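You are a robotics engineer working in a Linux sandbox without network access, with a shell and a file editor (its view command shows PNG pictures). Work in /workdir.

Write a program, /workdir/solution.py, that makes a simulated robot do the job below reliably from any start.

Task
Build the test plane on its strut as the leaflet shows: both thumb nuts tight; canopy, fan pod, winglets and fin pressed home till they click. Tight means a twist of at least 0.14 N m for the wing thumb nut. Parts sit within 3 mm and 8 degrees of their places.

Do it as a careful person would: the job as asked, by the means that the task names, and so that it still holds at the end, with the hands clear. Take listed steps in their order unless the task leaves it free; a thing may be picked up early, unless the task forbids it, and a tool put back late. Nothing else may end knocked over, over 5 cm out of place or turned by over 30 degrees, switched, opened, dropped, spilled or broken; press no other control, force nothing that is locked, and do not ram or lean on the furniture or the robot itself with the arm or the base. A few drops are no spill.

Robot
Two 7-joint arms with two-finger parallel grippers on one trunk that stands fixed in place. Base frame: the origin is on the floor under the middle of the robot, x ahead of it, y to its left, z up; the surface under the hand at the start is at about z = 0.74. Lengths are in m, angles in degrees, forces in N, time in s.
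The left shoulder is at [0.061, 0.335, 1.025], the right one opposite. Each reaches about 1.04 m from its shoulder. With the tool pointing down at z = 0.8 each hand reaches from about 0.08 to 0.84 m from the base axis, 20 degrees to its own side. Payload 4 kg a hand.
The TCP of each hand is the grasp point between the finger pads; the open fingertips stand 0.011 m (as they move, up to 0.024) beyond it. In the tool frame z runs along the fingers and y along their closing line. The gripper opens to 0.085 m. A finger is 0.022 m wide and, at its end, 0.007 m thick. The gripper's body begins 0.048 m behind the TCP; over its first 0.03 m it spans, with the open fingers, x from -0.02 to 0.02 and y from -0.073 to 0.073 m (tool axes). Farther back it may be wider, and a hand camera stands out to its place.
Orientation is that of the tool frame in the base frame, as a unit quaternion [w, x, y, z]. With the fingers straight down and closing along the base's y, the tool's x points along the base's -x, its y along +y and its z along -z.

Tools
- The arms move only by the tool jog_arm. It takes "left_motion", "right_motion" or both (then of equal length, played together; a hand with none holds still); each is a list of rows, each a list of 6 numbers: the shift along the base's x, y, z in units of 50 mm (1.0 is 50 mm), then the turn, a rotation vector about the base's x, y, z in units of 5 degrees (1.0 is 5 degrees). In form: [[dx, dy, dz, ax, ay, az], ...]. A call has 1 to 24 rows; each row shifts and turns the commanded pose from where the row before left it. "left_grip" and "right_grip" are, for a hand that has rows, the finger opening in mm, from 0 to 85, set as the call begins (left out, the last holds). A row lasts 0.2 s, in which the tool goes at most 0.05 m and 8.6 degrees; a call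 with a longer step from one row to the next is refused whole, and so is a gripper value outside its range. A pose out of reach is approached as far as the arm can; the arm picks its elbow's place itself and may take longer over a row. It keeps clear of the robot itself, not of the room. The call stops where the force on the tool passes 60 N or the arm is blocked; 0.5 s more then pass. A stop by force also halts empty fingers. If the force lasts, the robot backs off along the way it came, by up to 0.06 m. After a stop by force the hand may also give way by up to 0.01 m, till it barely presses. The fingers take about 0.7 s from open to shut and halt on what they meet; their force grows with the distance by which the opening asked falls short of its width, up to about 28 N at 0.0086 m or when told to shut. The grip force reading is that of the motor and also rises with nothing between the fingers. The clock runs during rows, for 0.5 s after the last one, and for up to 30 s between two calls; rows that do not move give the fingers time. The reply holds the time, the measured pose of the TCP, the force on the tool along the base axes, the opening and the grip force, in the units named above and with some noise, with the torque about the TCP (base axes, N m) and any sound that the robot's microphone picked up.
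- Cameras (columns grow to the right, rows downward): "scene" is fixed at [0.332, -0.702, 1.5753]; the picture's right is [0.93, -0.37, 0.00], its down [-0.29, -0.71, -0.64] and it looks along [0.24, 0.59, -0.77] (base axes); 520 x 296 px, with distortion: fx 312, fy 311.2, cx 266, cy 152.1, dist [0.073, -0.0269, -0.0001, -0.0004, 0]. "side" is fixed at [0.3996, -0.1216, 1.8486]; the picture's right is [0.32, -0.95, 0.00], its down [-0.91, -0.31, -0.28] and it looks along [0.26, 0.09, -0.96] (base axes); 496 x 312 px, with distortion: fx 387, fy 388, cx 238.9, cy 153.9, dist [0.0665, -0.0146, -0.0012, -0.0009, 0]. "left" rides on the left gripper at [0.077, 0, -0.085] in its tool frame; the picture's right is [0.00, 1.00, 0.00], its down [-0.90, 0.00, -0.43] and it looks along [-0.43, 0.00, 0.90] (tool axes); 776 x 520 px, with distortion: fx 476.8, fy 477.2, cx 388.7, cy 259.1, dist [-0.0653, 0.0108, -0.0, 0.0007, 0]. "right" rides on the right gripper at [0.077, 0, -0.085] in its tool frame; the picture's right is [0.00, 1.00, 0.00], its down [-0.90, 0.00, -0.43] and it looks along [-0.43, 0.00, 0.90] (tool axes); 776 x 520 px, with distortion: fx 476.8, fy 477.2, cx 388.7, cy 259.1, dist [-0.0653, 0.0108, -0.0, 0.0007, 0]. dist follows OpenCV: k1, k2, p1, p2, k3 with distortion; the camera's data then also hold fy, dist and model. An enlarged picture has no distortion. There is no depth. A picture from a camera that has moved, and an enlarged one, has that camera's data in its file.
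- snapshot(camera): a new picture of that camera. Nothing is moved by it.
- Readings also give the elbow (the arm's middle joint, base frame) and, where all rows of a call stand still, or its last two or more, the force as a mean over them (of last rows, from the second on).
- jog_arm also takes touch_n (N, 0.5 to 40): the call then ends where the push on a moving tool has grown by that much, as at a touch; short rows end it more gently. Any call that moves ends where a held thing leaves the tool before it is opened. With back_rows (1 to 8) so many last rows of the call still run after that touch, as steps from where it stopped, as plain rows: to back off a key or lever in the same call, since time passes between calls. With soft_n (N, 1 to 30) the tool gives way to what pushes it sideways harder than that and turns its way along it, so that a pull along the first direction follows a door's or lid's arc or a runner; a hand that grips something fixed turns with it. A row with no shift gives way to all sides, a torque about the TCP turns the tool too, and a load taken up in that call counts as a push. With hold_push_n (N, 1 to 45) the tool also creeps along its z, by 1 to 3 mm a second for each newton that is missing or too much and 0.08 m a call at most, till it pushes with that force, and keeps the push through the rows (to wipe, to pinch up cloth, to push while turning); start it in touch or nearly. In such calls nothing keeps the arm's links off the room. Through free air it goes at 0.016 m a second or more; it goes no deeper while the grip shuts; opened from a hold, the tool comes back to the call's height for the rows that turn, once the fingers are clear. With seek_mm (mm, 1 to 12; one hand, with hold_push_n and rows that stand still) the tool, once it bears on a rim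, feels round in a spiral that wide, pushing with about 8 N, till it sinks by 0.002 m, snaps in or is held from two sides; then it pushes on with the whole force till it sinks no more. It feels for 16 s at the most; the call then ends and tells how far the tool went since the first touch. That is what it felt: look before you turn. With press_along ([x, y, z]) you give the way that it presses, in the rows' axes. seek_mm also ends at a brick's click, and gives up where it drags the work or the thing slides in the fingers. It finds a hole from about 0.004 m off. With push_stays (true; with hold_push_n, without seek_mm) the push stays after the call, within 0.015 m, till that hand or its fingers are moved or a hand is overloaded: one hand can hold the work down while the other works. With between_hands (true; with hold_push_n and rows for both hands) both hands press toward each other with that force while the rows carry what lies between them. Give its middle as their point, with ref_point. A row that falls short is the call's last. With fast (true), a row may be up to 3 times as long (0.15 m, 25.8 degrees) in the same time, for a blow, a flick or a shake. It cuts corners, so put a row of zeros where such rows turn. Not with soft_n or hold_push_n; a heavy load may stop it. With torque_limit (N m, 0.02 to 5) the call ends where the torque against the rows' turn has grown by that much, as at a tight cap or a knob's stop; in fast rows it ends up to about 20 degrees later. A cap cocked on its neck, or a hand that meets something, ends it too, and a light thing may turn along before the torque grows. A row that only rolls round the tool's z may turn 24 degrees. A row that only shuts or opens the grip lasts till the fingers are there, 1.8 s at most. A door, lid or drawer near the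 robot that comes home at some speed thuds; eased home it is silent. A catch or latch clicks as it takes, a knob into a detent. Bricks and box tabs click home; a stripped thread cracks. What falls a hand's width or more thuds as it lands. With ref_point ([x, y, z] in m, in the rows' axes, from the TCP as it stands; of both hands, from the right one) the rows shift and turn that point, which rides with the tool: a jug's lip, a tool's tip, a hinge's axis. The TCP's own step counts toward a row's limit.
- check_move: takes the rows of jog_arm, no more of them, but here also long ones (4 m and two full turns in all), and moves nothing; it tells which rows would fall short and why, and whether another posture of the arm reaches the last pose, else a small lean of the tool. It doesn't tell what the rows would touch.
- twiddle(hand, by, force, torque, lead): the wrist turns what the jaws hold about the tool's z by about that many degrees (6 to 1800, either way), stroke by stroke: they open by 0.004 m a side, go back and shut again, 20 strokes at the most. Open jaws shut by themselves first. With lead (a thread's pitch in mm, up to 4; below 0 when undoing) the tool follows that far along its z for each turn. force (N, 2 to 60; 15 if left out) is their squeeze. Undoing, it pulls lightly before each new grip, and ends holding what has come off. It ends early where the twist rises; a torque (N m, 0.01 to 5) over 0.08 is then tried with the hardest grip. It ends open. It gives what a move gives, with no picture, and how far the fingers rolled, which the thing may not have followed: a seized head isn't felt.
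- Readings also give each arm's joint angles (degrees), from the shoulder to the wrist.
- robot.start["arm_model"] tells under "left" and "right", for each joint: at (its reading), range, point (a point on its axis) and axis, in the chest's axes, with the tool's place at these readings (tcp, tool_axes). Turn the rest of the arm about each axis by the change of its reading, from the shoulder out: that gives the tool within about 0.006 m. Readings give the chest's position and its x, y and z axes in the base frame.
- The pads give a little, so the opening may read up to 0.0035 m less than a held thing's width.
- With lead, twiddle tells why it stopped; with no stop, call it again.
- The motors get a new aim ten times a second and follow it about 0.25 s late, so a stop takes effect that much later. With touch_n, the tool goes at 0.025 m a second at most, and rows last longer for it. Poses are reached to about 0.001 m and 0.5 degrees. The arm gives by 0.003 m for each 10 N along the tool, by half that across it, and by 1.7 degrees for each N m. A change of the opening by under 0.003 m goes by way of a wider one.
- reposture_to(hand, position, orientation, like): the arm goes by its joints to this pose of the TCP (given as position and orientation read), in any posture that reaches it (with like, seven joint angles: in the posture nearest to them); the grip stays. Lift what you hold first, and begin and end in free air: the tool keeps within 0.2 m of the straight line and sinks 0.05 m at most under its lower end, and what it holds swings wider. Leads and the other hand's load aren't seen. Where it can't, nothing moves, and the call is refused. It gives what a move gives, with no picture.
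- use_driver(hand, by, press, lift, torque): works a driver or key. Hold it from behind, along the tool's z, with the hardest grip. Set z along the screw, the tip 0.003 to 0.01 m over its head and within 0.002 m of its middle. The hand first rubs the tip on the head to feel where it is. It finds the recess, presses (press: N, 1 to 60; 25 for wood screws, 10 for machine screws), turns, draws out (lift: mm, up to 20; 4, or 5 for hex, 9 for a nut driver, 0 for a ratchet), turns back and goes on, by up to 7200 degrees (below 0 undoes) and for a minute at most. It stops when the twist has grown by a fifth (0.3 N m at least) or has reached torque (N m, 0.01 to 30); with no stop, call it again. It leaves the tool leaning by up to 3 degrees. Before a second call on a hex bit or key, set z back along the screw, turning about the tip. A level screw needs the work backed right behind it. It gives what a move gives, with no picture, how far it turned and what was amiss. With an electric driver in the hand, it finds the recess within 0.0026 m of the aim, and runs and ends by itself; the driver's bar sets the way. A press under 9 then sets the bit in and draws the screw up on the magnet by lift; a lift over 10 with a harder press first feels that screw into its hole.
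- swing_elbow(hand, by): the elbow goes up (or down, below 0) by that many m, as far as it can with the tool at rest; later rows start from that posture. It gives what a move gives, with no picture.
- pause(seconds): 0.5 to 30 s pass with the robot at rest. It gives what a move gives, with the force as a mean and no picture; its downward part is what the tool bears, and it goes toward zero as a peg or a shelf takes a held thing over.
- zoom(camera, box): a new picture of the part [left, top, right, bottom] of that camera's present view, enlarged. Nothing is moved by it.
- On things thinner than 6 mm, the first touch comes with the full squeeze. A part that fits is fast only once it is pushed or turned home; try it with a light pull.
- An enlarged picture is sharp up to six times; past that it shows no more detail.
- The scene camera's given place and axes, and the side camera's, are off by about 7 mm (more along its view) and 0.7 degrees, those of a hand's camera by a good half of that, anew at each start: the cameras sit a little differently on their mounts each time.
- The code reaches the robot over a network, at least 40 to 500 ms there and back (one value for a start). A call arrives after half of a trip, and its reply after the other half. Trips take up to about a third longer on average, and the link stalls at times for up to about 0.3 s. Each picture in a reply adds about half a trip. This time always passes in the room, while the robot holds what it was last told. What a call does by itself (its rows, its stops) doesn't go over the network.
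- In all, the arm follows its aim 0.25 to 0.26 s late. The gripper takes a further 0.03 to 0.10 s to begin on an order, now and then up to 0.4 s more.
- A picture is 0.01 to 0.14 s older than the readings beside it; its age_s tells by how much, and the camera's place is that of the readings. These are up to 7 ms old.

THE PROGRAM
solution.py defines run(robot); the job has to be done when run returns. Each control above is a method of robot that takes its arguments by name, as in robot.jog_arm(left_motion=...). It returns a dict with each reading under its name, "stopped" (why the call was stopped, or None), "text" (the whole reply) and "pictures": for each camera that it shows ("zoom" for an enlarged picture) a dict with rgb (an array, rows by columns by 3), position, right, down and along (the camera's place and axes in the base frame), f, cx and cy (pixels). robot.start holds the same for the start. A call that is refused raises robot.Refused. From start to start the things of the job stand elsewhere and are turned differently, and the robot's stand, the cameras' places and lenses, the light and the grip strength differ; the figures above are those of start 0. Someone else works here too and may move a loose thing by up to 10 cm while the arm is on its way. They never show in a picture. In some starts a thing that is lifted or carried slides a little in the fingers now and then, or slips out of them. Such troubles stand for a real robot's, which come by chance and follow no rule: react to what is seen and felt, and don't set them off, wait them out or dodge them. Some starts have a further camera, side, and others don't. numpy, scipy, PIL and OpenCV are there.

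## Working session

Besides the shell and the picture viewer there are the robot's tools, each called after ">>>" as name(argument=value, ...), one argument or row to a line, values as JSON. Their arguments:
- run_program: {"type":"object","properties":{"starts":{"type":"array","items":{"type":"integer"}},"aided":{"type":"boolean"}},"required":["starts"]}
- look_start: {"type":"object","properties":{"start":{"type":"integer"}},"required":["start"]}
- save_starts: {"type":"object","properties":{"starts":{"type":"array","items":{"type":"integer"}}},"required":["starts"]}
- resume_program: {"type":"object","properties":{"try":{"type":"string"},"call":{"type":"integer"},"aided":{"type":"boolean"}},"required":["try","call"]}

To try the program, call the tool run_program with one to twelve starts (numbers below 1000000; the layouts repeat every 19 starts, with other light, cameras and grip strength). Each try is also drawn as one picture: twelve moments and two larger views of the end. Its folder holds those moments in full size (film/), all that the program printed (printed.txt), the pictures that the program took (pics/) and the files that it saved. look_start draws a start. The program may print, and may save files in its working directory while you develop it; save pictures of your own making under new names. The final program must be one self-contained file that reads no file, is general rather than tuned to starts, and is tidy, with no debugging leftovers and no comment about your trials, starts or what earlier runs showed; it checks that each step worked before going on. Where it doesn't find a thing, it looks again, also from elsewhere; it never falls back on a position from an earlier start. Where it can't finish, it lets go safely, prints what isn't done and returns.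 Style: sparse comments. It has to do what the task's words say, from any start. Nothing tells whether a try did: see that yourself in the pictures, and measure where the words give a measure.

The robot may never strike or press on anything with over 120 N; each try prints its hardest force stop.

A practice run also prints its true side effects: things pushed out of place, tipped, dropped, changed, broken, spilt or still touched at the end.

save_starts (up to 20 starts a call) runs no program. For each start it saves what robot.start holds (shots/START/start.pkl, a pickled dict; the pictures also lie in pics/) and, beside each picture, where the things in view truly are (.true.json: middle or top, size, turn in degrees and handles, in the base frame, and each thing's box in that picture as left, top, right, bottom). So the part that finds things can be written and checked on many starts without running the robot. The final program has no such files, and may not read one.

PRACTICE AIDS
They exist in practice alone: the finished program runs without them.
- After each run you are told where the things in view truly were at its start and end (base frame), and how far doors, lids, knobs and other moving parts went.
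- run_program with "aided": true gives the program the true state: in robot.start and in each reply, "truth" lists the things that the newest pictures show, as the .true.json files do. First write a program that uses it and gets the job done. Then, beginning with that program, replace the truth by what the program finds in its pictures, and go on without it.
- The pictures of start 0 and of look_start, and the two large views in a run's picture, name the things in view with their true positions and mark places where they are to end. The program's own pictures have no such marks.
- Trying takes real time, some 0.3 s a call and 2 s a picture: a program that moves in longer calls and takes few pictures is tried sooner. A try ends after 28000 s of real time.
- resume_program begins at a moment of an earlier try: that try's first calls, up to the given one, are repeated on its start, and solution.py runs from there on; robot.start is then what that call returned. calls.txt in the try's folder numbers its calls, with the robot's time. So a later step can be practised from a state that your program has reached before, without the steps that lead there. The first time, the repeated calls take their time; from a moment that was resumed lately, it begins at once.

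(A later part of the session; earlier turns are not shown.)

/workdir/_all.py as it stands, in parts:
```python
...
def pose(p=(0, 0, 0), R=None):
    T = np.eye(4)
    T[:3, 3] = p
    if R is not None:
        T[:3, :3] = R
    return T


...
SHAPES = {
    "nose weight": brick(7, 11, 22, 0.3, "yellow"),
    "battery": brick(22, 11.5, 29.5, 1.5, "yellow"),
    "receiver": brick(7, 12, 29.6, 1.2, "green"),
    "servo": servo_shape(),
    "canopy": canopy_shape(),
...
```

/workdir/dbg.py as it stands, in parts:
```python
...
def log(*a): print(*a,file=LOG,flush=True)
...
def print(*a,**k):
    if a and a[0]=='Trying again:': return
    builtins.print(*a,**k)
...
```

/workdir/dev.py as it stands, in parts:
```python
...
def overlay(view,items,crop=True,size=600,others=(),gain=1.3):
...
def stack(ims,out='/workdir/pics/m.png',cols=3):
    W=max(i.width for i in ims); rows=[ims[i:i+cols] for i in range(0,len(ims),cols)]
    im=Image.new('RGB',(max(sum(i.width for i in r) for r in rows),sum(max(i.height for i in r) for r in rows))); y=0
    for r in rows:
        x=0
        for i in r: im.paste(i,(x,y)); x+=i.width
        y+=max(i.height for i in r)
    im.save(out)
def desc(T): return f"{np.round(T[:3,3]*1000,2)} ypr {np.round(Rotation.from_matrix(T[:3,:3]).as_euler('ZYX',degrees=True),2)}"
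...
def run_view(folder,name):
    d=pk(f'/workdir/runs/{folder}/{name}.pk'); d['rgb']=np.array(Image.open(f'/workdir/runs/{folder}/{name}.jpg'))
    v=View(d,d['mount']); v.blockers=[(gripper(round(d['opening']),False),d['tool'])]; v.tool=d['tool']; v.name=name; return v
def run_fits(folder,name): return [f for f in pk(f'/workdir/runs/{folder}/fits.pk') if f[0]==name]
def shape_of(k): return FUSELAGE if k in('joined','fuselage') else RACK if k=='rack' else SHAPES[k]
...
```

>>> resume_program(
  try="024_start19",
  call=395,
  aided=true,
)

```text
start 19: the program ran to its end; ended at 1203 s after 90 calls; force stops 0; side effects: none; picture: runs/026_start19/film.png
truly, at the start (base frame, m): nose weight middle [0.581, -0.482, 0.751], turned 27.0 degrees; flight battery middle [0.765, -0.431, 0.755], turned -153.0 degrees; receiver middle [0.858, -0.317, 0.755], turned -164.0 degrees; tail servo middle [0.728, -0.216, 0.755], turned 81.0 degrees; tail servo middle [0.529, -0.204, 0.755], turned -107.0 degrees; main wing middle [0.518, 0.138, 0.752], turned -100.0 degrees; tailplane middle [0.559, 0.302, 0.742], turned -66.0 degrees; aerial middle [0.765, -0.285, 0.776], turned -90.0 degrees; canopy middle [0.795, 0.069, 0.752], turned -122.0 degrees; fan pod middle [0.726, -0.134, 0.763], turned 46.0 degrees; tail fin middle [0.635, -0.287, 0.779], turned -90.0 degrees; wing thumb nut middle [0.589, 0.039, 0.746], turned 69.0 degrees; wing thumb nut middle [0.566, -0.365, 0.746], turned -115.0 degrees; winglet middle [0.68, -0.288, 0.77], turned -90.0 degrees; winglet middle [0.723, -0.288, 0.77], turned -90.0 degrees
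truly, at the end (base frame, m): nose weight middle [0.675, 0.117, 0.824], turned -90.0 degrees; flight battery middle [0.675, 0.083, 0.821], turned -90.0 degrees; receiver middle [0.675, 0.049, 0.821], turned -90.0 degrees; tail servo middle [0.675, -0.101, 0.82], turned -90.0 degrees; tail servo middle [0.529, -0.204, 0.755], turned -107.0 degrees; main wing middle [0.675, -0.009, 0.832], turned -90.0 degrees; tailplane middle [0.675, -0.19, 0.822], turned -90.0 degrees; aerial middle [0.761, -0.331, 0.745], turned 83.0 degrees; canopy middle [0.675, 0.083, 0.832], turned -90.0 degrees; fan pod middle [0.675, -0.007, 0.857], turned -91.0 degrees; tail fin middle [0.635, -0.287, 0.779], turned -90.0 degrees; wing thumb nut middle [0.659, 0.194, 0.746], turned 155.0 degrees; wing thumb nut middle [0.568, -0.365, 0.746], turned -114.0 degrees; winglet middle [0.816, -0.012, 0.843], turned -90.0 degrees; winglet middle [0.481, -0.073, 0.755], turned 160.0 degrees; logger board middle [0.712, -0.715, 0.76], turned -90.0 degrees
stopped on purpose
sim time 1202.8 calls 485 pictures 17 cpu 42
```

```bash
cd /workdir && cut -c1-200 runs/026_start19/log.txt | head -120; grep -n '==\|!!' runs/024_start19/log.txt | cut -c1-150 | head -70
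```

```text
-- state 395
== MOVE winglet right mount w22 sqTrue tilt 27/28 cost 1.8 from [ 679.9 -284.7  751.3] [90. -0. -0.] to [815.5  -9.8 824.8] [90.1 -0.4  0.1]
#396 t1024 jog_ r motion=15 grip=36.0 -> [ 657.5 -325.3  970.3] tilt27 F [0.1, 0.0, -0.1] w36.2 J [-1. 22.]
#397 t1024 repo r  -> [ 657.  -327.6  970.2] tilt27 F [-0.2, 0.5, 0.3] w36.2 J [-1. 23.]
#398 t1026 jog_ r motion=5 -> [ 657.2 -328.1  854. ] tilt27 F [0.9, 0.2, 0.1] w36.2 J [-5. 32.]
#399 picture v399 zoom
   fit check winglet score 0.98 n104 moved [-0.7  0.4 -0. ] [-0.   0.  -0.1]
   alike 0.93 291
#400 t1036 jog_ r touch_n=4 motion=9 -> [ 674.  -303.2  796.3] tilt27 F [-0.3, -0.1, 0.3] w36.2 J [-6. 33.]
#401 t1038 jog_ r touch_n=4 motion=2 -> [ 674.9 -301.6  791.2] tilt27 F [0.5, 0.0, -1.0] w36.2 J [-6. 33.]
#402 t1039 jog_ r motion=3 grip=0.0 -> [ 674.7 -301.7  791.1] tilt27 F [-0.1, -0.5, -0.9] w22.0 J [-7. 33.]
#403 t1042 jog_ r motion=14 -> [794.1 -30.5 970.7] tilt27 F [-0.1, -0.4, 0.8] w22.0 J [  5. -15.]
#404 t1044 jog_ r motion=4 -> [810.5 -26.5 891.6] tilt28 F [-0.7, 0.5, 0.2] w22.0 J [  4. -12.]
#405 picture v405 zoom
   fit in_hand winglet score 0.91 n182 moved [ 0.3  0.6 -0.1] [-0.5  0.  -0.2]
   hold winglet  [-0.8 -0.2 -0. ] [-0.   0.5 -0. ] true ([1.4, -0.1, 0.1], 1, 1)
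   fit aligned wing score 0.80 n119 moved [ 1.2 -0.5  0. ] [0.  0.  0.2]
#406 t1045 jog_ r motion=2 -> [812.8 -25.7 873.9] tilt28 F [-0.8, 0.3, -0.6] w22.0 J [  3. -11.]
#407 t1047 jog_ r touch_n=4 motion=6 -> [812.2 -24.3 863.3] tilt27 F [-0.3, 0.8, 0.8] w22.0 J [  3. -10.]
#408 t1049 jog_ r hold_push_n=10 press_along=[-0.0, 0.01, -1.0] motion=6 -> [811.1 -23.8 854.1] tilt28 F [-4.7, -2.0, 7.4] w22.0 J [  3. -10.] heard: snap
#409 t1050 jog_ r motion=1 grip=30.0 -> [811.4 -24.1 853.3] tilt27 F [-0.8, 0.7, 0.4] w29.9 J [  3. -10.]
#410 t1052 jog_ r motion=6 -> [795.9 -53.6 909.5] tilt28 F [0.0, 0.2, 1.0] w29.9 J [ 2. -9.]
== DONE winglet
-- state 410
== MOVE fan pod right mount w30 sqTrue tilt 0/0 cost 0.0 from [439.7 -60.7 740. ] [149.9   0.   -0. ] to [674.3  -8.  832.9] [90.1 -0.4  0.1]
#411 t1057 jog_ r motion=22 grip=44.0 -> [442.9 -62.  962.5] tilt0 F [0.3, 0.1, 0.6] w44.5 J [-21. 106.]
#412 t1059 repo r  -> [440.8 -61.1 970.1] tilt0 F [-0.3, 1.0, 0.1] w44.5 J [ -2. 114.]
#413 t1060 jog_ r motion=5 -> [440.4 -63.  856.7] tilt0 F [-0.9, -0.4, -0.5] w44.5 J [ -3. 113.]
#414 picture v414 zoom
   fit check fan pod score 0.89 n166 moved [-1.9  1.3  0. ] [-0.  -0.  -0.9]
   alike 0.93 1892
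#415 t1064 jog_ r touch_n=4 motion=9 -> [442.1 -64.6 790.1] tilt0 F [0.7, -0.5, 0.5] w44.5 J [ -2. 113.]
#416 t1065 jog_ r touch_n=4 motion=2 -> [441.4 -63.9 785.7] tilt0 F [-0.3, -0.9, 0.4] w44.5 J [ -2. 113.]
#417 t1067 jog_ r motion=3 grip=0.0 -> [441.9 -63.9 786.1] tilt0 F [0.9, -0.3, 3.0] w29.7 J [ -2. 112.]
#418 t1070 jog_ r motion=15 -> [653.6 -20.6 968.5] tilt0 F [0.4, 0.1, -0.7] w29.7 J [11. 65.]
#419 t1072 jog_ r motion=4 -> [674.3 -10.6 907.7] tilt0 F [0.3, 0.3, 0.0] w29.7 J [10. 65.]
#420 picture v420 zoom
   fit in_hand fan pod score 0.79 n143 moved [-0.   0.7 -0. ] [-0. -0. -0.]
   hold fan pod  [-0.  -0.7  0. ] [-0.  0.  0.] true ([0.8, -0.2, -0.1], 0, 0)
   fit aligned wing score 0.87 n257 moved [-0.1  0.1 -0.1] [-0.  -0.  -1.1]
#421 t1073 jog_ r motion=2 -> [674.4 -11.3 890.8] tilt0 F [0.7, -0.3, -0.3] w29.7 J [10. 64.]
#422 t1075 jog_ r touch_n=4 motion=7 -> [675.4 -10.4 880.2] tilt0 F [0.4, -0.4, 0.4] w29.7 J [10. 64.] heard: snap stopped in row 7 (right hand): TOUCH; 
#423 t1076 jog_ r motion=1 grip=38.0 -> [675.4 -10.4 880.2] tilt0 F [1.0, 0.0, 0.4] w38.0 J [10. 64.]
#424 t1078 jog_ r motion=6 -> [675.2 -11.4 950.6] tilt0 F [-0.4, 0.5, 0.3] w38.0 J [10. 64.]
== DONE fan pod
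-- state 424
== MOVE aerial right mount w10 sqTrue tilt 0/0 cost 0.4 from [ 765.4 -284.7  748.3] [90. -0. -0.] to [ 674.9 -127.3  810.4] [90.  0.  0.]
#425 t1082 jog_ r motion=8 grip=24.0 -> [ 725.7 -284.7  969.9] tilt0 F [0.6, -0.1, 0.0] w24.0 J [ 8. 88.]
#426 t1085 jog_ r motion=6 -> [ 763.9 -284.6  857.1] tilt0 F [0.0, -1.2, 0.4] w24.0 J [ 7. 88.]
#427 picture v427 zoom
   fit check aerial score 0.85 n146 moved [-0.4  0.2  0. ] [-0.  -0.1 -0. ]
   alike 0.91 261
#428 t1091 jog_ r touch_n=4 motion=9 -> [ 766.1 -285.   791.1] tilt0 F [0.3, 0.3, 1.0] w24.0 J [10. 89.]
#429 t1092 jog_ r touch_n=4 motion=2 -> [ 766.6 -284.3  785.7] tilt0 F [0.8, 0.6, 0.8] w24.0 J [10. 89.]
#430 t1093 jog_ r motion=1 -> [ 765.  -284.5  785.2] tilt0 F [0.3, -0.3, -0.5] w24.0 J [10. 90.]
#431 t1094 jog_ r motion=3 grip=0.0 -> [ 764.8 -285.4  785. ] tilt0 F [-1.1, 0.9, 0.9] w10.0 J [10. 90.]
#432 t1098 jog_ r motion=12 -> [ 677.  -129.1  968.9] tilt0 F [0.1, -0.6, 0.2] w10.0 J [ 8. 75.]
#433 t1100 jog_ r motion=5 -> [ 677.6 -126.6  874.8] tilt0 F [-0.1, -0.3, -0.7] w10.0 J [10. 76.]
#434 picture v434 zoom
   fit in_hand aerial score 0.50 n135 moved [-0.5  0.2  0. ] [ 0. -0.  0.]
   hold aerial !! SLID [-1.5 -1.3 -1.2] [-0.1 -4.3  0. ] true ([0.1, -0.6, 0.1], 1, 0)
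   fit aligned joined score 0.75 n296 moved [0.5 0.2 0. ] [-0.  0. -0.]
#435 t1103 jog_ r motion=7 -> [ 728.5 -284.9  969.3] tilt0 F [0.3, 0.1, 0.5] w10.0 J [ 8. 88.]
#436 t1105 jog_ r motion=7 -> [ 766.3 -284.3  812.2] tilt0 F [0.4, -0.3, -0.8] w10.0 J [ 9. 89.]
#437 t1107 jog_ r touch_n=2 motion=6 -> [ 767.5 -283.7  795. ] tilt3 F [0.3, 0.3, 1.3] w10.0 J [ 8. 90.] stopped in row 6 (right hand): TOUCH; 
#438 t1108 jog_ r motion=1 grip=24.0 -> [ 767.1 -285.2  795.1] tilt3 F [-0.7, 0.5, -0.3] w24.6 J [ 8. 91.]
#439 t1110 jog_ r motion=6 -> [ 768.6 -286.5  864.9] tilt0 F [-0.2, 0.0, -0.4] w24.6 J [ 9. 88.]
#440 picture v440 zoom
   fit check aerial score 0.15 n144 moved [ 0.7  0.2 -0. ] [0.  0.1 0. ]
   alike 0.89 251
  recognise aerial 1 () {} False 0.1s
!! TROUBLE the aerial has slid too far in the fingers
!! step the aerial has slid too far in the fingers
-- state 440
#441 t1114 jog_ r motion=16 grip=85.0 -> [ 767.9 -285.3  970. ] tilt15 F [0.4, 0.0, -0.1] w85.2 J [23.  5.]
#442 t1116 repo r  -> [ 766.7 -285.4  970.6] tilt15 F [-0.4, 0.8, -0.4] w85.2 J [ 0. -4.]
#443 t1117 jog_ r motion=3 -> [ 766.1 -284.9  934.6] tilt15 F [-0.1, -0.2, 0.0] w85.2 J [ 0. -4.]
#444 picture v444 wide
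#445 t1121 jog_ r motion=14 grip=85.0 -> [ 749.2 -234.5  969.2] tilt5 F [0.0, 0.4, -0.2] w85.2 J [-13.  79.]
#446 t1122 jog_ r motion=3 -> [ 748.6 -234.3  925.5] tilt5 F [0.3, -1.0, -0.5] w85.2 J [-13.  78.]
#447 picture v447 wide
   fit find_racked aerial score 0.13 n216 moved [-0.3 -0.5 -0. ] [ 0.1  0.  -0. ]
   alike 0.86 446
  sightings aerial ['v444', 'v447'] [[751.0, -343.0, 745.0], [889.0, -197.0, 789.0], [894.0, -156.0, 788.0], [891.0, -178.0, 786.0]] true ([0.75, -0.342, 0.745], -153.0, 94)
  guesses [ 751. -343.  745.] [0.69, 0.51] 0.8s
#448 t1128 jog_ r motion=4 grip=85.0 -> [ 728.3 -318.2  971.7] tilt5 F [1.6, 0.1, 0.2] w85.2 J [-10.  85.]
#449 t1129 jog_ r motion=5 -> [ 749.9 -317.8  855.2] tilt5 F [-0.5, 0.0, -0.8] w85.2 J [-10.  83.]
#450 picture v450 zoom
#451 t1135 jog_ r motion=24 grip=85.0 -> [ 739.7 -361.6  969.9] tilt7 F [-0.4, 0.3, 0.4] w85.2 J [ -1. -62.]
#452 t1136 jog_ r motion=3 grip=85.0 -> [ 741.1 -367.6  969.5] tilt7 F [0.6, -0.3, -0.2] w85.2 J [  2. -84.]
#453 t1137 jog_ r motion=5 -> [ 741.1 -367.2  853.1] tilt7 F [-0.2, 0.6, -1.1] w85.2 J [  0. -82.]
#454 picture v454 zoom
== FOUND aerial [ 750.7 -342.1  746.1] up [-1.    0.04 -0.07] tilt 94 score 0.80 alike 0.89 5.7s true ([0.75, -0.342, 0.745], -153.0, 94)
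== MOVE aerial right mount w10 sqTrue tilt 34/65 cost 2.2 from [ 738.  -317.2  748. ] [ 88.1  85.4 151.2] to [ 674.9 -127.3  810.4] [60.  0. -0.]
#455 t1146 jog_ r motion=10 grip=24.0 -> [ 717.6 -379.3  968.6] tilt34 F [0.7, 0.4, -0.2] w24.3 J [-16. -48.]
#456 t1148 jog_ r motion=6 -> [ 743.5 -387.9  828.3] tilt34 F [0.2, 0.9, -0.5] w24.3 J [-15. -42.]
#457 picture v457 zoom
   fit check aerial score 0.80 n166 moved [-0.  -0.5  0.4] [ 0.2 -0.   0. ]
   alike 0.9 355
#458 t1153 jog_ r touch_n=4 motion=9 -> [ 745.4 -352.7  774.8] tilt34 F [-0.9, 0.9, -0.2] w24.3 J [-15. -40.]
#459 t1154 jog_ r touch_n=4 motion=2 -> [ 746.2 -350.9  770.7] tilt34 F [0.4, 0.2, 0.3] w24.3 J [-15. -40.]
#460 t1154 jog_ r motion=1 -> [ 745.  -350.4  770.7] tilt34 F [0.1, -0.3, 0.0] w24.3 J [-15. -40.]
#461 t1156 jog_ r motion=3 grip=0.0 -> [ 745.6 -350.8  772.5] tilt33 F [-0.4, -1.6, 2.8] w0.1 J [-15. -40.]
#462 t1157 jog_ r motion=1 grip=24.0 -> [ 745.7 -349.8  770.2] tilt33 F [-0.4, -0.4, -0.4] w23.8 J [-15. -40.]
#463 t1159 jog_ r motion=6 -> [ 744.7 -390.3  829.2] tilt33 F [-0.4, 0.3, -0.5] w23.8 J [-14. -42.]
!! TROUBLE the fingers missed the aerial
!! step the fingers missed the aerial
-- state 463
#464 t1162 jog_ r motion=15 grip=85.0 -> [ 752.4 -343.3  969.8] tilt15 F [-0.2, -0.8, -0.2] w84.8 J [-9. -2.]
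#465 t1164 jog_ r motion=3 -> [ 752.  -342.2  933.4] tilt15 F [-0.3, 0.1, -0.8] w84.8 J [-9. -3.]
#466 picture v466 wide
#467 t1167 jog_ r motion=14 grip=85.0 -> [ 734.  -289.5  970. ] tilt5 F [0.7, 0.7, 0.7] w84.8 J [-23.  80.]
#468 t1169 repo r  -> [ 733.8 -290.   970.2] tilt5 F [0.8, 1.3, -0.9] w84.8 J [-1. 86.]
#469 t1170 jog_ r motion=3 -> [ 733.4 -291.   926.6] tilt5 F [0.4, -0.1, -1.1] w84.8 J [-1. 86.]
#470 picture v470 wide
   fit find_racked aerial score 0.12 n261 moved [0. 0. 0.] [0.1 0.  0. ]
   alike 0.95 419
  sightings aerial ['v466', 'v470'] [[762.0, -337.0, 745.0], [882.0, -200.0, 804.0]] true ([0.762, -0.336, 0.745], 16.0, 94)
  guesses [ 762. -337.  745.] [0.86, 0.64] 1.0s
#471 t1174 jog_ r motion=3 grip=85.0 -> [ 753.5 -308.3  969.7] tilt7 F [0.3, -0.3, 0.8] w84.8 J [ 1. 86.]
58:== MOVE nose weight right mount roll0 w14 sqTrue tilt 15/15 cost 1.0 from [ 581.3 -483.8  740. ] [25.6  0.  -0. ] to [674.9 117.6 815.5] [-90.  -0.
89:== SITS nose weight [-0.2 -0.2  0.7] [-179.8   -0.    -0.2] ([0.675, 0.117, 0.824], -89.0, 0)
91:== MOVE battery right mount roll0 w23 sqTrue tilt 10/10 cost 0.8 from [ 765.2 -431.6  740.1] [27.3 -0.   0. ] to [674.9  83.3 810.3] [90.  0.  0.]
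120:== SITS battery [-0.3  0.2  0.8] [ 0.   0.  -0.3] ([0.675, 0.083, 0.821], -90.0, 0)
122:== MOVE receiver right mount roll0 w24 sqTrue tilt 15/15 cost 1.0 from [ 858.8 -317.7  740. ] [17.2 -0.  -0. ] to [674.9  49.  810.3] [90.  0.  0.
149:== SITS receiver [-0.4  0.1  0.5] [-0.1 -0.3 -0.2] ([0.675, 0.049, 0.821], -91.0, 0)
151:== MOVE servo right mount roll0 w12 sqTrue tilt 0/0 cost 0.2 from [ 528.5 -204.6  740.5] [72.3 -0.  -0. ] to [674.9 -66.1 805. ] [90.  0.  0.]
182:== SITS servo [-0.1  0.3  0.5] [ 0.   0.1 -0. ] ([0.675, -0.065, 0.82], -90.0, 0)
184:== MOVE servo right relay w12 sqTrue tilt 30/30 cost 1.2 from [ 728.  -216.9  740.4] [-98.5   0.   -0. ] to [460. -80. 740.] [0. 0. 0.]
208:== MOVE servo right mount roll0 w12 sqTrue tilt 0/0 cost 0.2 from [460.4 -79.9 740. ] [ 0.4 -0.  -0. ] to [ 674.9 -102.2  805. ] [90.  0.  0.]
235:== SITS servo [-0.2 -0.4  0.5] [-0.1  0.   0.1] ([0.675, -0.101, 0.82], -90.0, 0)
256:== MOVE canopy right mount roll0 w38 sqTrue tilt 25/25 cost 1.2 from [794.8  68.8 739.9] [57.6  0.  -0. ] to [674.9  83.3 820. ] [90.  0.  0.]
283:== SITS canopy [ 0.2 -0.1 -0.2] [ 0.  -0.1 -0. ] ([0.675, 0.083, 0.832], -90.0, 0)
303:== MOVE fan pod right relay w50 sqFalse tilt 0/0 cost 1.3 from [ 726.3 -135.1  740.1] [-134.2   -0.     0. ] to [440.5 -60.3 740. ] [150.  -0.   0
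325:== MOVE tailplane right mount roll0 w40 sqTrue tilt 15/15 cost 1.6 from [559.1 302.2 741.3] [113.9   0.   -0. ] to [ 674.9 -190.5  820. ] [90.  0.
339:   hold tailplane !! SLID [ 0.2 -0.1 -1. ] [-0.2 -0.   0.6] true ([1.0, 0.5, 0.6], 0, 0)
351:!! TROUBLE the tailplane has slid too far in the fingers
352:!! step the tailplane has slid too far in the fingers
354:== MOVE tailplane right mount roll0 w40 sqTrue tilt 15/15 cost 1.6 from [559.  303.5 740.1] [113.9   0.    0. ] to [ 674.9 -190.5  820. ] [90.  0.
368:   hold tailplane !! SLID [-0.5 -0.4 -1.3] [-0.1  0.2  0.2] true ([0.4, 0.0, -0.0], 0, 0)
381:== SITS tailplane [ 0.5 -0.3  1.2] [-0.1  0.2 -0.1] ([0.675, -0.189, 0.822], -90.0, 0)
395:== MOVE wing left mount roll0 w18 sqTrue tilt 0/0 cost 0.5 from [518.4 142.2 740.6] [79.9 -0.   0. ] to [674.9  -6.  820. ] [90.  0.  0.]
423:== SITS wing [0.2 0.6 0.7] [ 0.1 -0.4  0.1] ([0.674, -0.009, 0.832], -90.0, 0)
425:== MOVE thumb nut right mount roll0 w20 sqTrue tilt 0/0 cost 0.0 from [ 565.9 -365.   740.1] [ 0. -0. -0.] to [636.9  -6.  834.1] [90.  0.  0.]
441:   hold thumb nut !! SLID [-0.1 -0.  -2. ] [ 0.  -0.3 -0. ] true ([0.4, -0.3, 0.1], 0, 0)
457:== SITS thumb nut [-0.3  0.4  5.5] [-0. -0.  0.] ([0.637, -0.006, 0.84], -24.0, 0)
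459:== MOVE thumb nut left mount roll0 w20 sqTrue tilt 10/10 cost 0.8 from [588.   38.9 740. ] [-0.  0. -0.] to [712.9  -6.  834.1] [90.  0.  0.]
488:== SITS thumb nut [-0.4 -0.   5.1] [ 0.  -0.1 -0. ] ([0.713, -0.006, 0.84], 161.0, 0)
490:== TIGHTEN
538:== SITS thumb nut [-0.1 -0.  -0.1] [ 0.  -0.1 -0. ] ([0.713, -0.006, 0.835], 118.0, 0)
540:== TIGHTEN
597:== SITS thumb nut [-0.1  0.4  0.2] [-0.  -0.1 -0. ] ([0.637, -0.006, 0.835], -40.0, 0)
599:== MOVE winglet right mount roll0 w4 sqTrue tilt 0/0 cost 0.0 from [ 723.4 -284.7  751.3] [90. -0. -0.] to [533.1 -10.1 825.4] [90.1 -0.4  0.1]
627:== SITS winglet [-0.5 -0.2  0.7] [-0.  -0.1 -0.5] ([0.533, -0.013, 0.843], -90.0, 0)
629:== MOVE winglet right mount roll9 w4 sqTrue tilt 60/61 cost 5.0 from [ 679.9 -284.7  751.3] [90. -0. -0.] to [816.   -9.8 824.8] [90.1 -0.4 -8.9]
644:   hold winglet !! SLID [-6.9 -1.7  4.3] [-0.1 -1.9 -0. ] true ([-1.2, -0.2, -0.5], 9, 9)
666:== SITS winglet [-0.2 -0.1  0.4] [0.3 0.8 0.2] ([0.815, -0.012, 0.844], -90.0, 0)
667:!! TROUBLE the winglet is not home
668:!! step the winglet is not home
670:!! step no way to take the winglet
682:== SITS winglet [0.  0.2 0. ] [-0.   0.  -0.3] ([0.815, -0.012, 0.844], -90.0, 0)
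683:!! step no way to take the winglet
```

View /workdir/runs/026_start19/film.png

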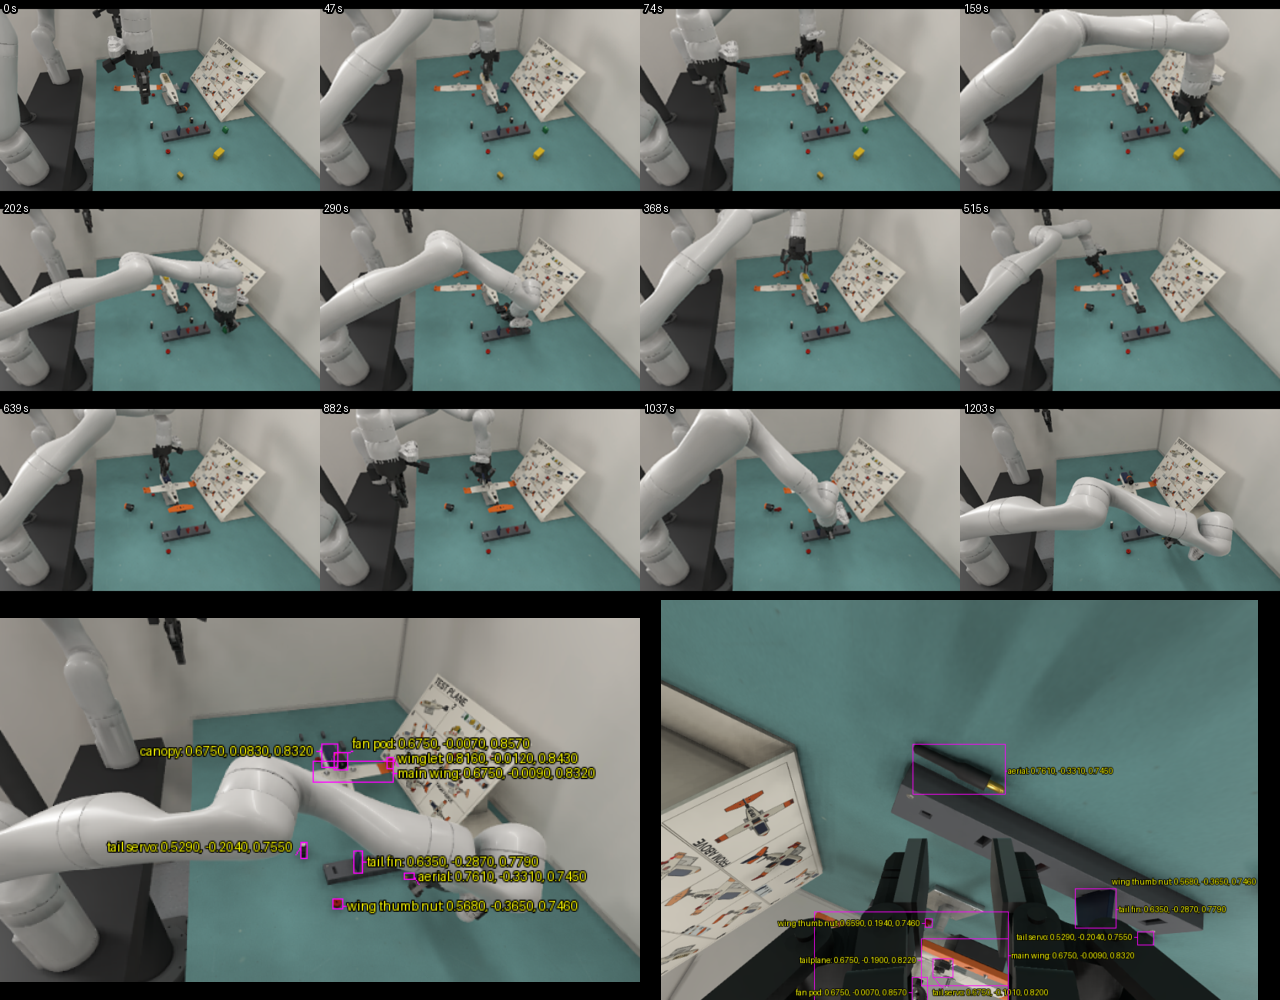

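```bash
cd /workdir && cat > r3.py <<'E'
from dev import *
folder,name=sys.argv[1:3]
v=run_view(folder,name); ims=[overlay(v,[(SHAPES['wing'],pose([9,9,9]))],crop=False,size=700)] if 0 else [Image.fromarray(v.rgb).resize((700,469))]
for f in run_fits(folder,name):
    print(f[1],f[4],desc(f[2]),desc(f[3]))
    if f[1]!='joined':
        if f[4]!='slid': ims.append(overlay(v,[(shape_of(f[1]),f[2])],size=450,gain=2))
        ims.append(overlay(v,[(shape_of(f[1]),f[3])],size=450,gain=2))
stack(ims,cols=4)
E
python3 r3.py 026_start19 v434; sed -n '120,400p' runs/026_start19/log.txt | cut -c1-200
```

```text
aerial in_hand [ 678.01 -126.29  838.12] ypr [ 9.016e+01 -6.000e-02  1.600e-01] [ 677.83 -126.83  838.13] ypr [ 9.016e+01 -7.000e-02  1.700e-01]
aerial slid [ 678.01 -126.29  838.12] ypr [ 9.016e+01 -6.000e-02  1.600e-01] [ 676.83 -129.92  839.37] ypr [9.017e+01 4.260e+00 3.000e-02]
joined aligned [674.91  -9.79 820.03] ypr [90.01  0.    0.  ] [674.67  -9.26 820.03] ypr [90.01  0.    0.  ]
#471 t1174 jog_ r motion=3 grip=85.0 -> [ 753.5 -308.3  969.7] tilt7 F [0.3, -0.3, 0.8] w84.8 J [ 1. 86.]
#472 t1176 jog_ r motion=5 -> [ 752.9 -308.6  851.8] tilt7 F [-0.1, -1.0, 0.4] w84.8 J [ 1. 84.]
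#473 picture v473 zoom
#474 t1181 jog_ r motion=24 grip=85.0 -> [ 748.7 -352.6  970.8] tilt6 F [-0.4, -0.1, 0.5] w84.8 J [  7. -62.]
#475 t1183 jog_ r motion=3 grip=85.0 -> [ 751.6 -361.2  969.8] tilt7 F [0.3, 0.2, 0.5] w84.8 J [ 10. -82.]
#476 t1184 jog_ r motion=5 -> [ 752.6 -359.7  854.4] tilt7 F [-0.4, 0.8, 0.0] w84.8 J [  9. -79.]
#477 picture v477 zoom
== FOUND aerial [ 761.8 -336.   745.5] up [ 0.09  0.99 -0.07] tilt 94 score 0.83 alike 0.91 3.2s true ([0.762, -0.336, 0.745], 16.0, 94)
== MOVE aerial right mount w10 sqTrue tilt 39/60 cost 2.5 from [ 752.4 -309.7  747.5] [19.3 -5.1 94.2] to [ 674.9 -127.3  810.4] [150.   0.   0.]
#478 t1192 jog_ r motion=10 grip=24.0 -> [ 734.9 -382.7  972.1] tilt39 F [-0.4, 0.6, -0.1] w23.9 J [ -9. -49.]
#479 t1194 jog_ r motion=6 -> [ 750.  -389.5  822.1] tilt39 F [-0.1, -0.5, 1.1] w23.9 J [ -8. -40.]
#480 picture v480 zoom
   fit check aerial score 0.82 n165 moved [0.  0.  0.5] [-0.  -0.1  0. ]
   alike 0.88 282
#481 t1197 jog_ r touch_n=4 motion=9 -> [ 754.8 -348.3  774.4] tilt39 F [0.2, -1.4, -0.4] w23.9 J [ -9. -39.]
#482 t1198 jog_ r touch_n=4 motion=2 -> [ 755.4 -345.2  770.6] tilt39 F [-0.1, 0.4, -0.1] w23.9 J [ -9. -39.]
#483 t1200 jog_ r motion=3 grip=0.0 -> [ 755.3 -345.9  771.2] tilt40 F [0.0, -1.8, 2.4] w0.0 J [ -9. -38.]
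#484 t1201 jog_ r motion=1 grip=24.0 -> [ 755.6 -346.2  772.5] tilt40 F [-0.3, -0.7, 4.9] w23.8 J [ -9. -39.]
#485 t1203 jog_ r motion=6 -> [ 748.3 -388.6  826.1] tilt40 F [0.4, -0.4, 0.5] w23.8 J [ -9. -40.]
!! TROUBLE the fingers missed the aerial
!! step the fingers missed the aerial
```

View /workdir/pics/m.png

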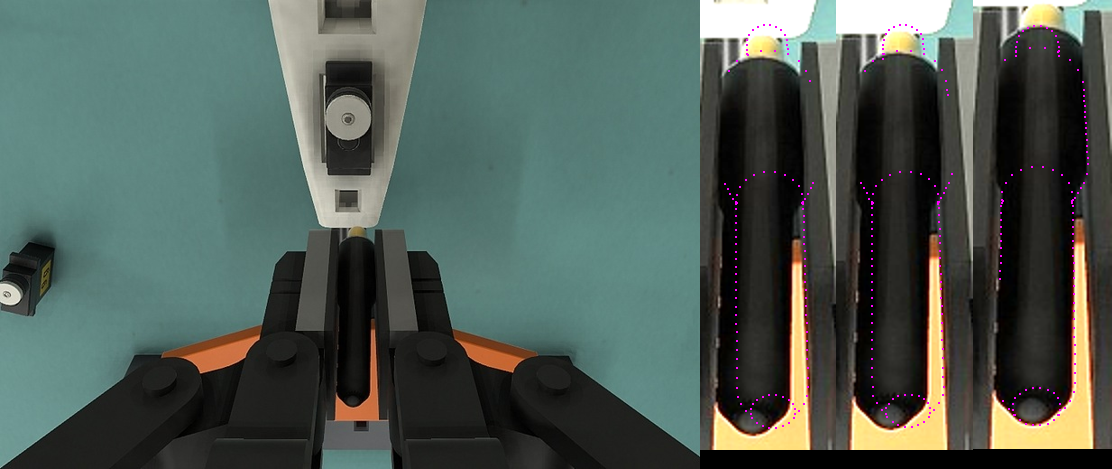

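```bash
cd /workdir && ls runs/026_start19 | head -20; wc -l runs/026_start19/calls.txt runs/024_start19/calls.txt; diff <(cut -c1-250 runs/026_start19/calls.txt | head -395) <(cut -c1-250 runs/024_start19/calls.txt | head -395) | head -60; sed -n 151,182p runs/024_start19/log.txt | cut -c1-180
```

```text
calls.txt
film
film.png
fits.pk
ident454.pk
ident477.pk
log.txt
pics
printed.txt
solution.py
state395.pk
state410.pk
state424.pk
state440.pk
state463.pk
v399.jpg
v399.pk
v405.jpg
v405.pk
v414.jpg
  485 runs/026_start19/calls.txt
  424 runs/024_start19/calls.txt
  909 total
3c3
< 3 16.5 s reposture_to
---
> 3 16.6 s reposture_to
5,395c5,395
< 5 25.0 s jog_arm
< 6 26.1 s jog_arm
< 7 26.2 s snapshot
< 8 29.0 s jog_arm
< 9 29.0 s snapshot
< 10 33.0 s jog_arm
< 11 33.1 s snapshot
< 12 35.7 s jog_arm
< 13 37.0 s jog_arm
< 14 37.1 s snapshot
< 15 40.7 s jog_arm
< 16 40.7 s snapshot
< 17 43.6 s jog_arm
< 18 45.2 s reposture_to
< 19 46.6 s jog_arm
< 20 46.6 s snapshot
< 21 56.1 s jog_arm
< 22 58.2 s reposture_to
< 23 61.8 s jog_arm
< 24 61.8 s snapshot
< 25 64.7 s jog_arm
< 26 64.7 s snapshot
< 27 69.1 s jog_arm
< 28 70.9 s reposture_to
< 29 70.9 s snapshot
< 30 74.3 s jog_arm
< 31 75.7 s jog_arm
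< 32 75.7 s snapshot
< 33 79.2 s jog_arm
< 34 80.9 s reposture_to
< 35 81.0 s snapshot
< 36 83.6 s jog_arm
< 37 85.0 s jog_arm
< 38 85.0 s snapshot
< 39 117.9 s jog_arm
< 40 121.0 s jog_arm
< 41 123.5 s jog_arm
< 42 123.6 s zoom
< 43 127.8 s jog_arm
< 44 128.8 s jog_arm
< 45 130.3 s jog_arm
< 46 135.8 s jog_arm
< 47 138.9 s jog_arm
< 48 140.8 s reposture_to
< 49 142.4 s jog_arm
< 50 142.4 s zoom
< 51 143.9 s jog_arm
< 52 145.6 s jog_arm
< 53 146.4 s jog_arm
< 54 148.1 s jog_arm
< 55 149.2 s jog_arm
< 56 151.0 s jog_arm
< 57 151.1 s zoom
< 58 158.6 s jog_arm
< 59 160.1 s jog_arm
== MOVE servo right mount roll0 w12 sqTrue tilt 0/0 cost 0.2 from [ 528.5 -204.6  740.5] [72.3 -0.  -0. ] to [674.9 -66.1 805. ] [90.  0.  0.]
#90 t212 jog_ r motion=9 grip=26.0 -> [ 527.6 -199.9  971. ] tilt0 F [0.2, 1.0, -0.4] w25.6 J [-8. 53.]
#91 t214 jog_ r motion=5 -> [ 528.  -202.9  852.6] tilt0 F [0.3, 0.9, 0.3] w25.6 J [-8. 52.]
#92 picture v092 zoom
   fit check servo score 0.89 n245 moved [-0.1  0.3  0. ] [-0.   0.   0.4]
   alike 0.91 437
#93 t220 jog_ r touch_n=4 motion=9 -> [ 528.1 -202.1  787.9] tilt0 F [0.6, -1.0, 0.8] w25.6 J [-7. 51.]
#94 t221 jog_ r touch_n=4 motion=2 -> [ 527.  -202.3  782.6] tilt0 F [-0.8, 0.2, 0.5] w25.6 J [-7. 51.]
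#95 t221 jog_ r motion=1 -> [ 528.4 -201.4  782.6] tilt0 F [0.1, -0.5, -0.3] w25.6 J [-7. 51.]
#96 t222 jog_ r motion=1 -> [ 527.9 -202.7  782.6] tilt0 F [-0.4, -0.7, -0.9] w25.6 J [-7. 51.]
#97 t224 jog_ r motion=3 grip=0.0 -> [ 528.  -202.7  782.7] tilt0 F [0.8, -0.4, 0.0] w11.9 J [-7. 51.]
#98 t227 jog_ r motion=12 -> [674.4 -65.2 970.7] tilt0 F [-0.4, 0.2, 0.0] w11.9 J [-11.  64.]
#99 t228 jog_ r motion=4 -> [674.  -62.  880.3] tilt0 F [0.3, 0.3, -0.6] w11.9 J [-12.  63.]
#100 picture v100 zoom
   fit in_hand servo score 0.84 n188 moved [-1.1  0.9  0. ] [-0.   0.1  0. ]
   hold servo  [-1.1 -0.9 -0. ] [-0.  -0.1 -0. ] true ([0.6, -0.0, -0.1], 0, 0)
   fit aligned joined score 0.82 n122 moved [0.1 0.2 0. ] [-0.  0. -0.]
#101 t229 jog_ r motion=2 -> [674.7 -62.3 864.9] tilt0 F [0.3, -0.8, 0.5] w11.9 J [-11.  62.]
#102 t231 jog_ r touch_n=4 motion=9 -> [674.3 -61.8 862.7] tilt0 F [-1.0, 1.0, 0.8] w11.9 J [-12.  62.] stopped in row 4 (right hand): TOUCH; 
#103 t232 jog_ r motion=1 -> [674.6 -61.6 864.8] tilt0 F [-0.1, 0.0, 0.5] w11.9 J [-11.  63.]
#104 t233 jog_ r touch_n=4 motion=9 -> [674.6 -61.6 862.8] tilt0 F [0.3, 0.0, 0.8] w11.9 J [-11.  63.] stopped in row 4 (right hand): TOUCH; 
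#105 t238 jog_ r hold_push_n=8 press_along=[-0.0, -0.0, -1.0] seek_mm=2.5 motion=6 -> [674.4 -63.9 847.3] tilt1 F [-0.4, -0.1, 0.4] w11.9 J [-11.  62.] the right tool went since th
#106 t239 jog_ r motion=1 grip=20.0 -> [674.4 -63.9 847.1] tilt1 F [0.6, 0.3, 0.5] w20.2 J [-11.  62.]
#107 t240 jog_ r motion=6 -> [674.5 -64.2 915.9] tilt0 F [-0.6, 0.1, -0.4] w20.2 J [-12.  63.]
#108 picture v108 zoom
   fit aligned joined score 0.87 n126 moved [ 0.4 -0.1  0. ] [-0.  0.  0.]
   fit in_place servo score 0.88 n212 moved [-0.1  0.3  0.5] [-0.   0.1  0. ]
   fit in_place servo score 0.86 n214 moved [ 0.6  0.3 -0.9] [ 0.1 -0.1 -0. ]
   fit in_place servo score 0.71 n220 moved [ 0.2  0.3 -0.5] [ 0.   0.1 -0. ]
   fit in_place servo score 0.69 n225 moved [ 0.4  0.3 -0.9] [-0.1  0.4  0. ]
   alike 0.94 441
== SITS servo [-0.1  0.3  0.5] [ 0.   0.1 -0. ] ([0.675, -0.065, 0.82], -90.0, 0)
```

```bash
cd /workdir && python3 - <<'E'
import glob,re,ast
n=0
for f in sorted(glob.glob('runs/0*/log.txt')):
    for l in open(f):
        if l.startswith('   hold') and 'true (' in l:
            n+=1
            t=ast.literal_eval(l.split('true ')[1].strip())
            if max(abs(x) for x in t[0])>1.7 or abs(t[1]-t[2])>2 or 'SLID' in l: print(f[5:16],l.strip())
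print(n)
E
grep -c '' /dev/null; grep -l 'slipped' runs/0*/log.txt; grep -h -B6 'TROUBLE a part slipped' runs/0{18,19,20,21,22,23,24}*/log.txt | cut -c1-220
```

```text
024_start19 hold tailplane !! SLID [ 0.2 -0.1 -1. ] [-0.2 -0.   0.6] true ([1.0, 0.5, 0.6], 0, 0)
024_start19 hold tailplane !! SLID [-0.5 -0.4 -1.3] [-0.1  0.2  0.2] true ([0.4, 0.0, -0.0], 0, 0)
024_start19 hold thumb nut !! SLID [-0.1 -0.  -2. ] [ 0.  -0.3 -0. ] true ([0.4, -0.3, 0.1], 0, 0)
024_start19 hold winglet !! SLID [-6.9 -1.7  4.3] [-0.1 -1.9 -0. ] true ([-1.2, -0.2, -0.5], 9, 9)
025_start22 hold servo  [ 0.5 -0.   0. ] [-0.  -0.3  0. ] true ([0.4, -0.3, 2.5], 0, 0)
025_start22 hold thumb nut  [-1.3  0.2 -0. ] [0. 0. 0.] true ([0.6, 0.3, -0.1], 14, 0)
025_start22 hold thumb nut  [-0.9 -0.1 -0. ] [ 0.  0. -0.] true ([4.0, 0.1, -0.6], 1, 82)
025_start28 hold canopy  [-0.2 -0.1 -0. ] [-0.   0.1 -0. ] true ([0.7, -0.4, 2.7], 65, 65)
025_start28 hold thumb nut  [0.1 0.  0. ] [ 0.  0. -0.] true ([-1.8, -0.5, 1.8], 54, 0)
025_start28 hold thumb nut  [ 0.2 -0.1  0. ] [-0. -0. -0.] true ([-2.6, -0.2, 1.6], 54, 0)
025_start28 hold thumb nut  [ 0.3 -0.   0. ] [-0.  0.  0.] true ([-0.3, 0.4, 0.6], 54, 0)
025_start28 hold winglet  [-0.1  0.1 -0. ] [-0.  0.  0.] true ([-8.7, 0.2, 11.5], 128, 1)
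025_start28 hold fan pod  [-0.2  0.9 -0. ] [ 0.  -0.1  0. ] true ([2.3, 0.3, 0.3], 0, 0)
026_start19 hold aerial !! SLID [-1.5 -1.3 -1.2] [-0.1 -4.3  0. ] true ([0.1, -0.6, 0.1], 1, 0)
68
0
runs/020_start3/log.txt
runs/024_start21/log.txt
runs/025_start28/log.txt
   fit check thumb nut score 0.93 n56 moved [-0.2  0.2 -0. ] [ 0. -0.  0.]
   alike 0.88 373
#242 t553 jog_ l touch_n=4 motion=12 -> [419.2 178.9 768.2] tilt0 F [0.4, 0.5, 0.4] w33.9 J [-2. 65.]
#243 t554 jog_ l motion=1 grip=0.0 -> [419.2 179.  768.2] tilt0 F [-0.3, -0.1, -0.1] w20.1 J [-2. 65.]
#244 t555 jog_ l motion=1 -> [419.2 179.  768.2] tilt0 F [-0.1, 0.0, -0.1] w20.1 J [-2. 65.]
#245 t559 jog_ l motion=24 -> [565.9  11.2 968.5] tilt0 F [-0.2, -1.0, -1.6] w0.0 J [ 15. -16.] heard: thud stopped in row 20 (left hand): the held thing left the tool; the commanded pose is now the measured one
!! TROUBLE a part slipped out of the fingers
--
   fit check battery score 0.91 n147 moved [ 0.5 -0.8  0. ] [-0.  -0.   0.2]
   alike 0.96 1474
#65 t171 jog_ l touch_n=4 motion=9 -> [600.7  67.  786. ] tilt0 F [-0.7, 0.4, 0.3] w36.8 J [13. -8.]
#66 t172 jog_ l touch_n=4 motion=2 -> [600.5  68.  781.2] tilt0 F [-0.7, 0.1, -0.4] w36.8 J [13. -8.]
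#67 t174 jog_ l motion=3 grip=0.0 -> [600.6  68.  781.3] tilt0 F [0.5, -0.5, 1.0] w22.7 J [13. -8.]
#68 t177 jog_ l motion=18 -> [600.7 100.8 972.1] tilt1 F [0.1, -0.3, 0.6] w0.0 J [14. -2.] stopped in row 10 (left hand): the held thing left the tool; 
!! TROUBLE a part slipped out of the fingersgrep: runs/018*/log.txt: No such file or directory
grep: runs/023*/log.txt: No such file or directory
```

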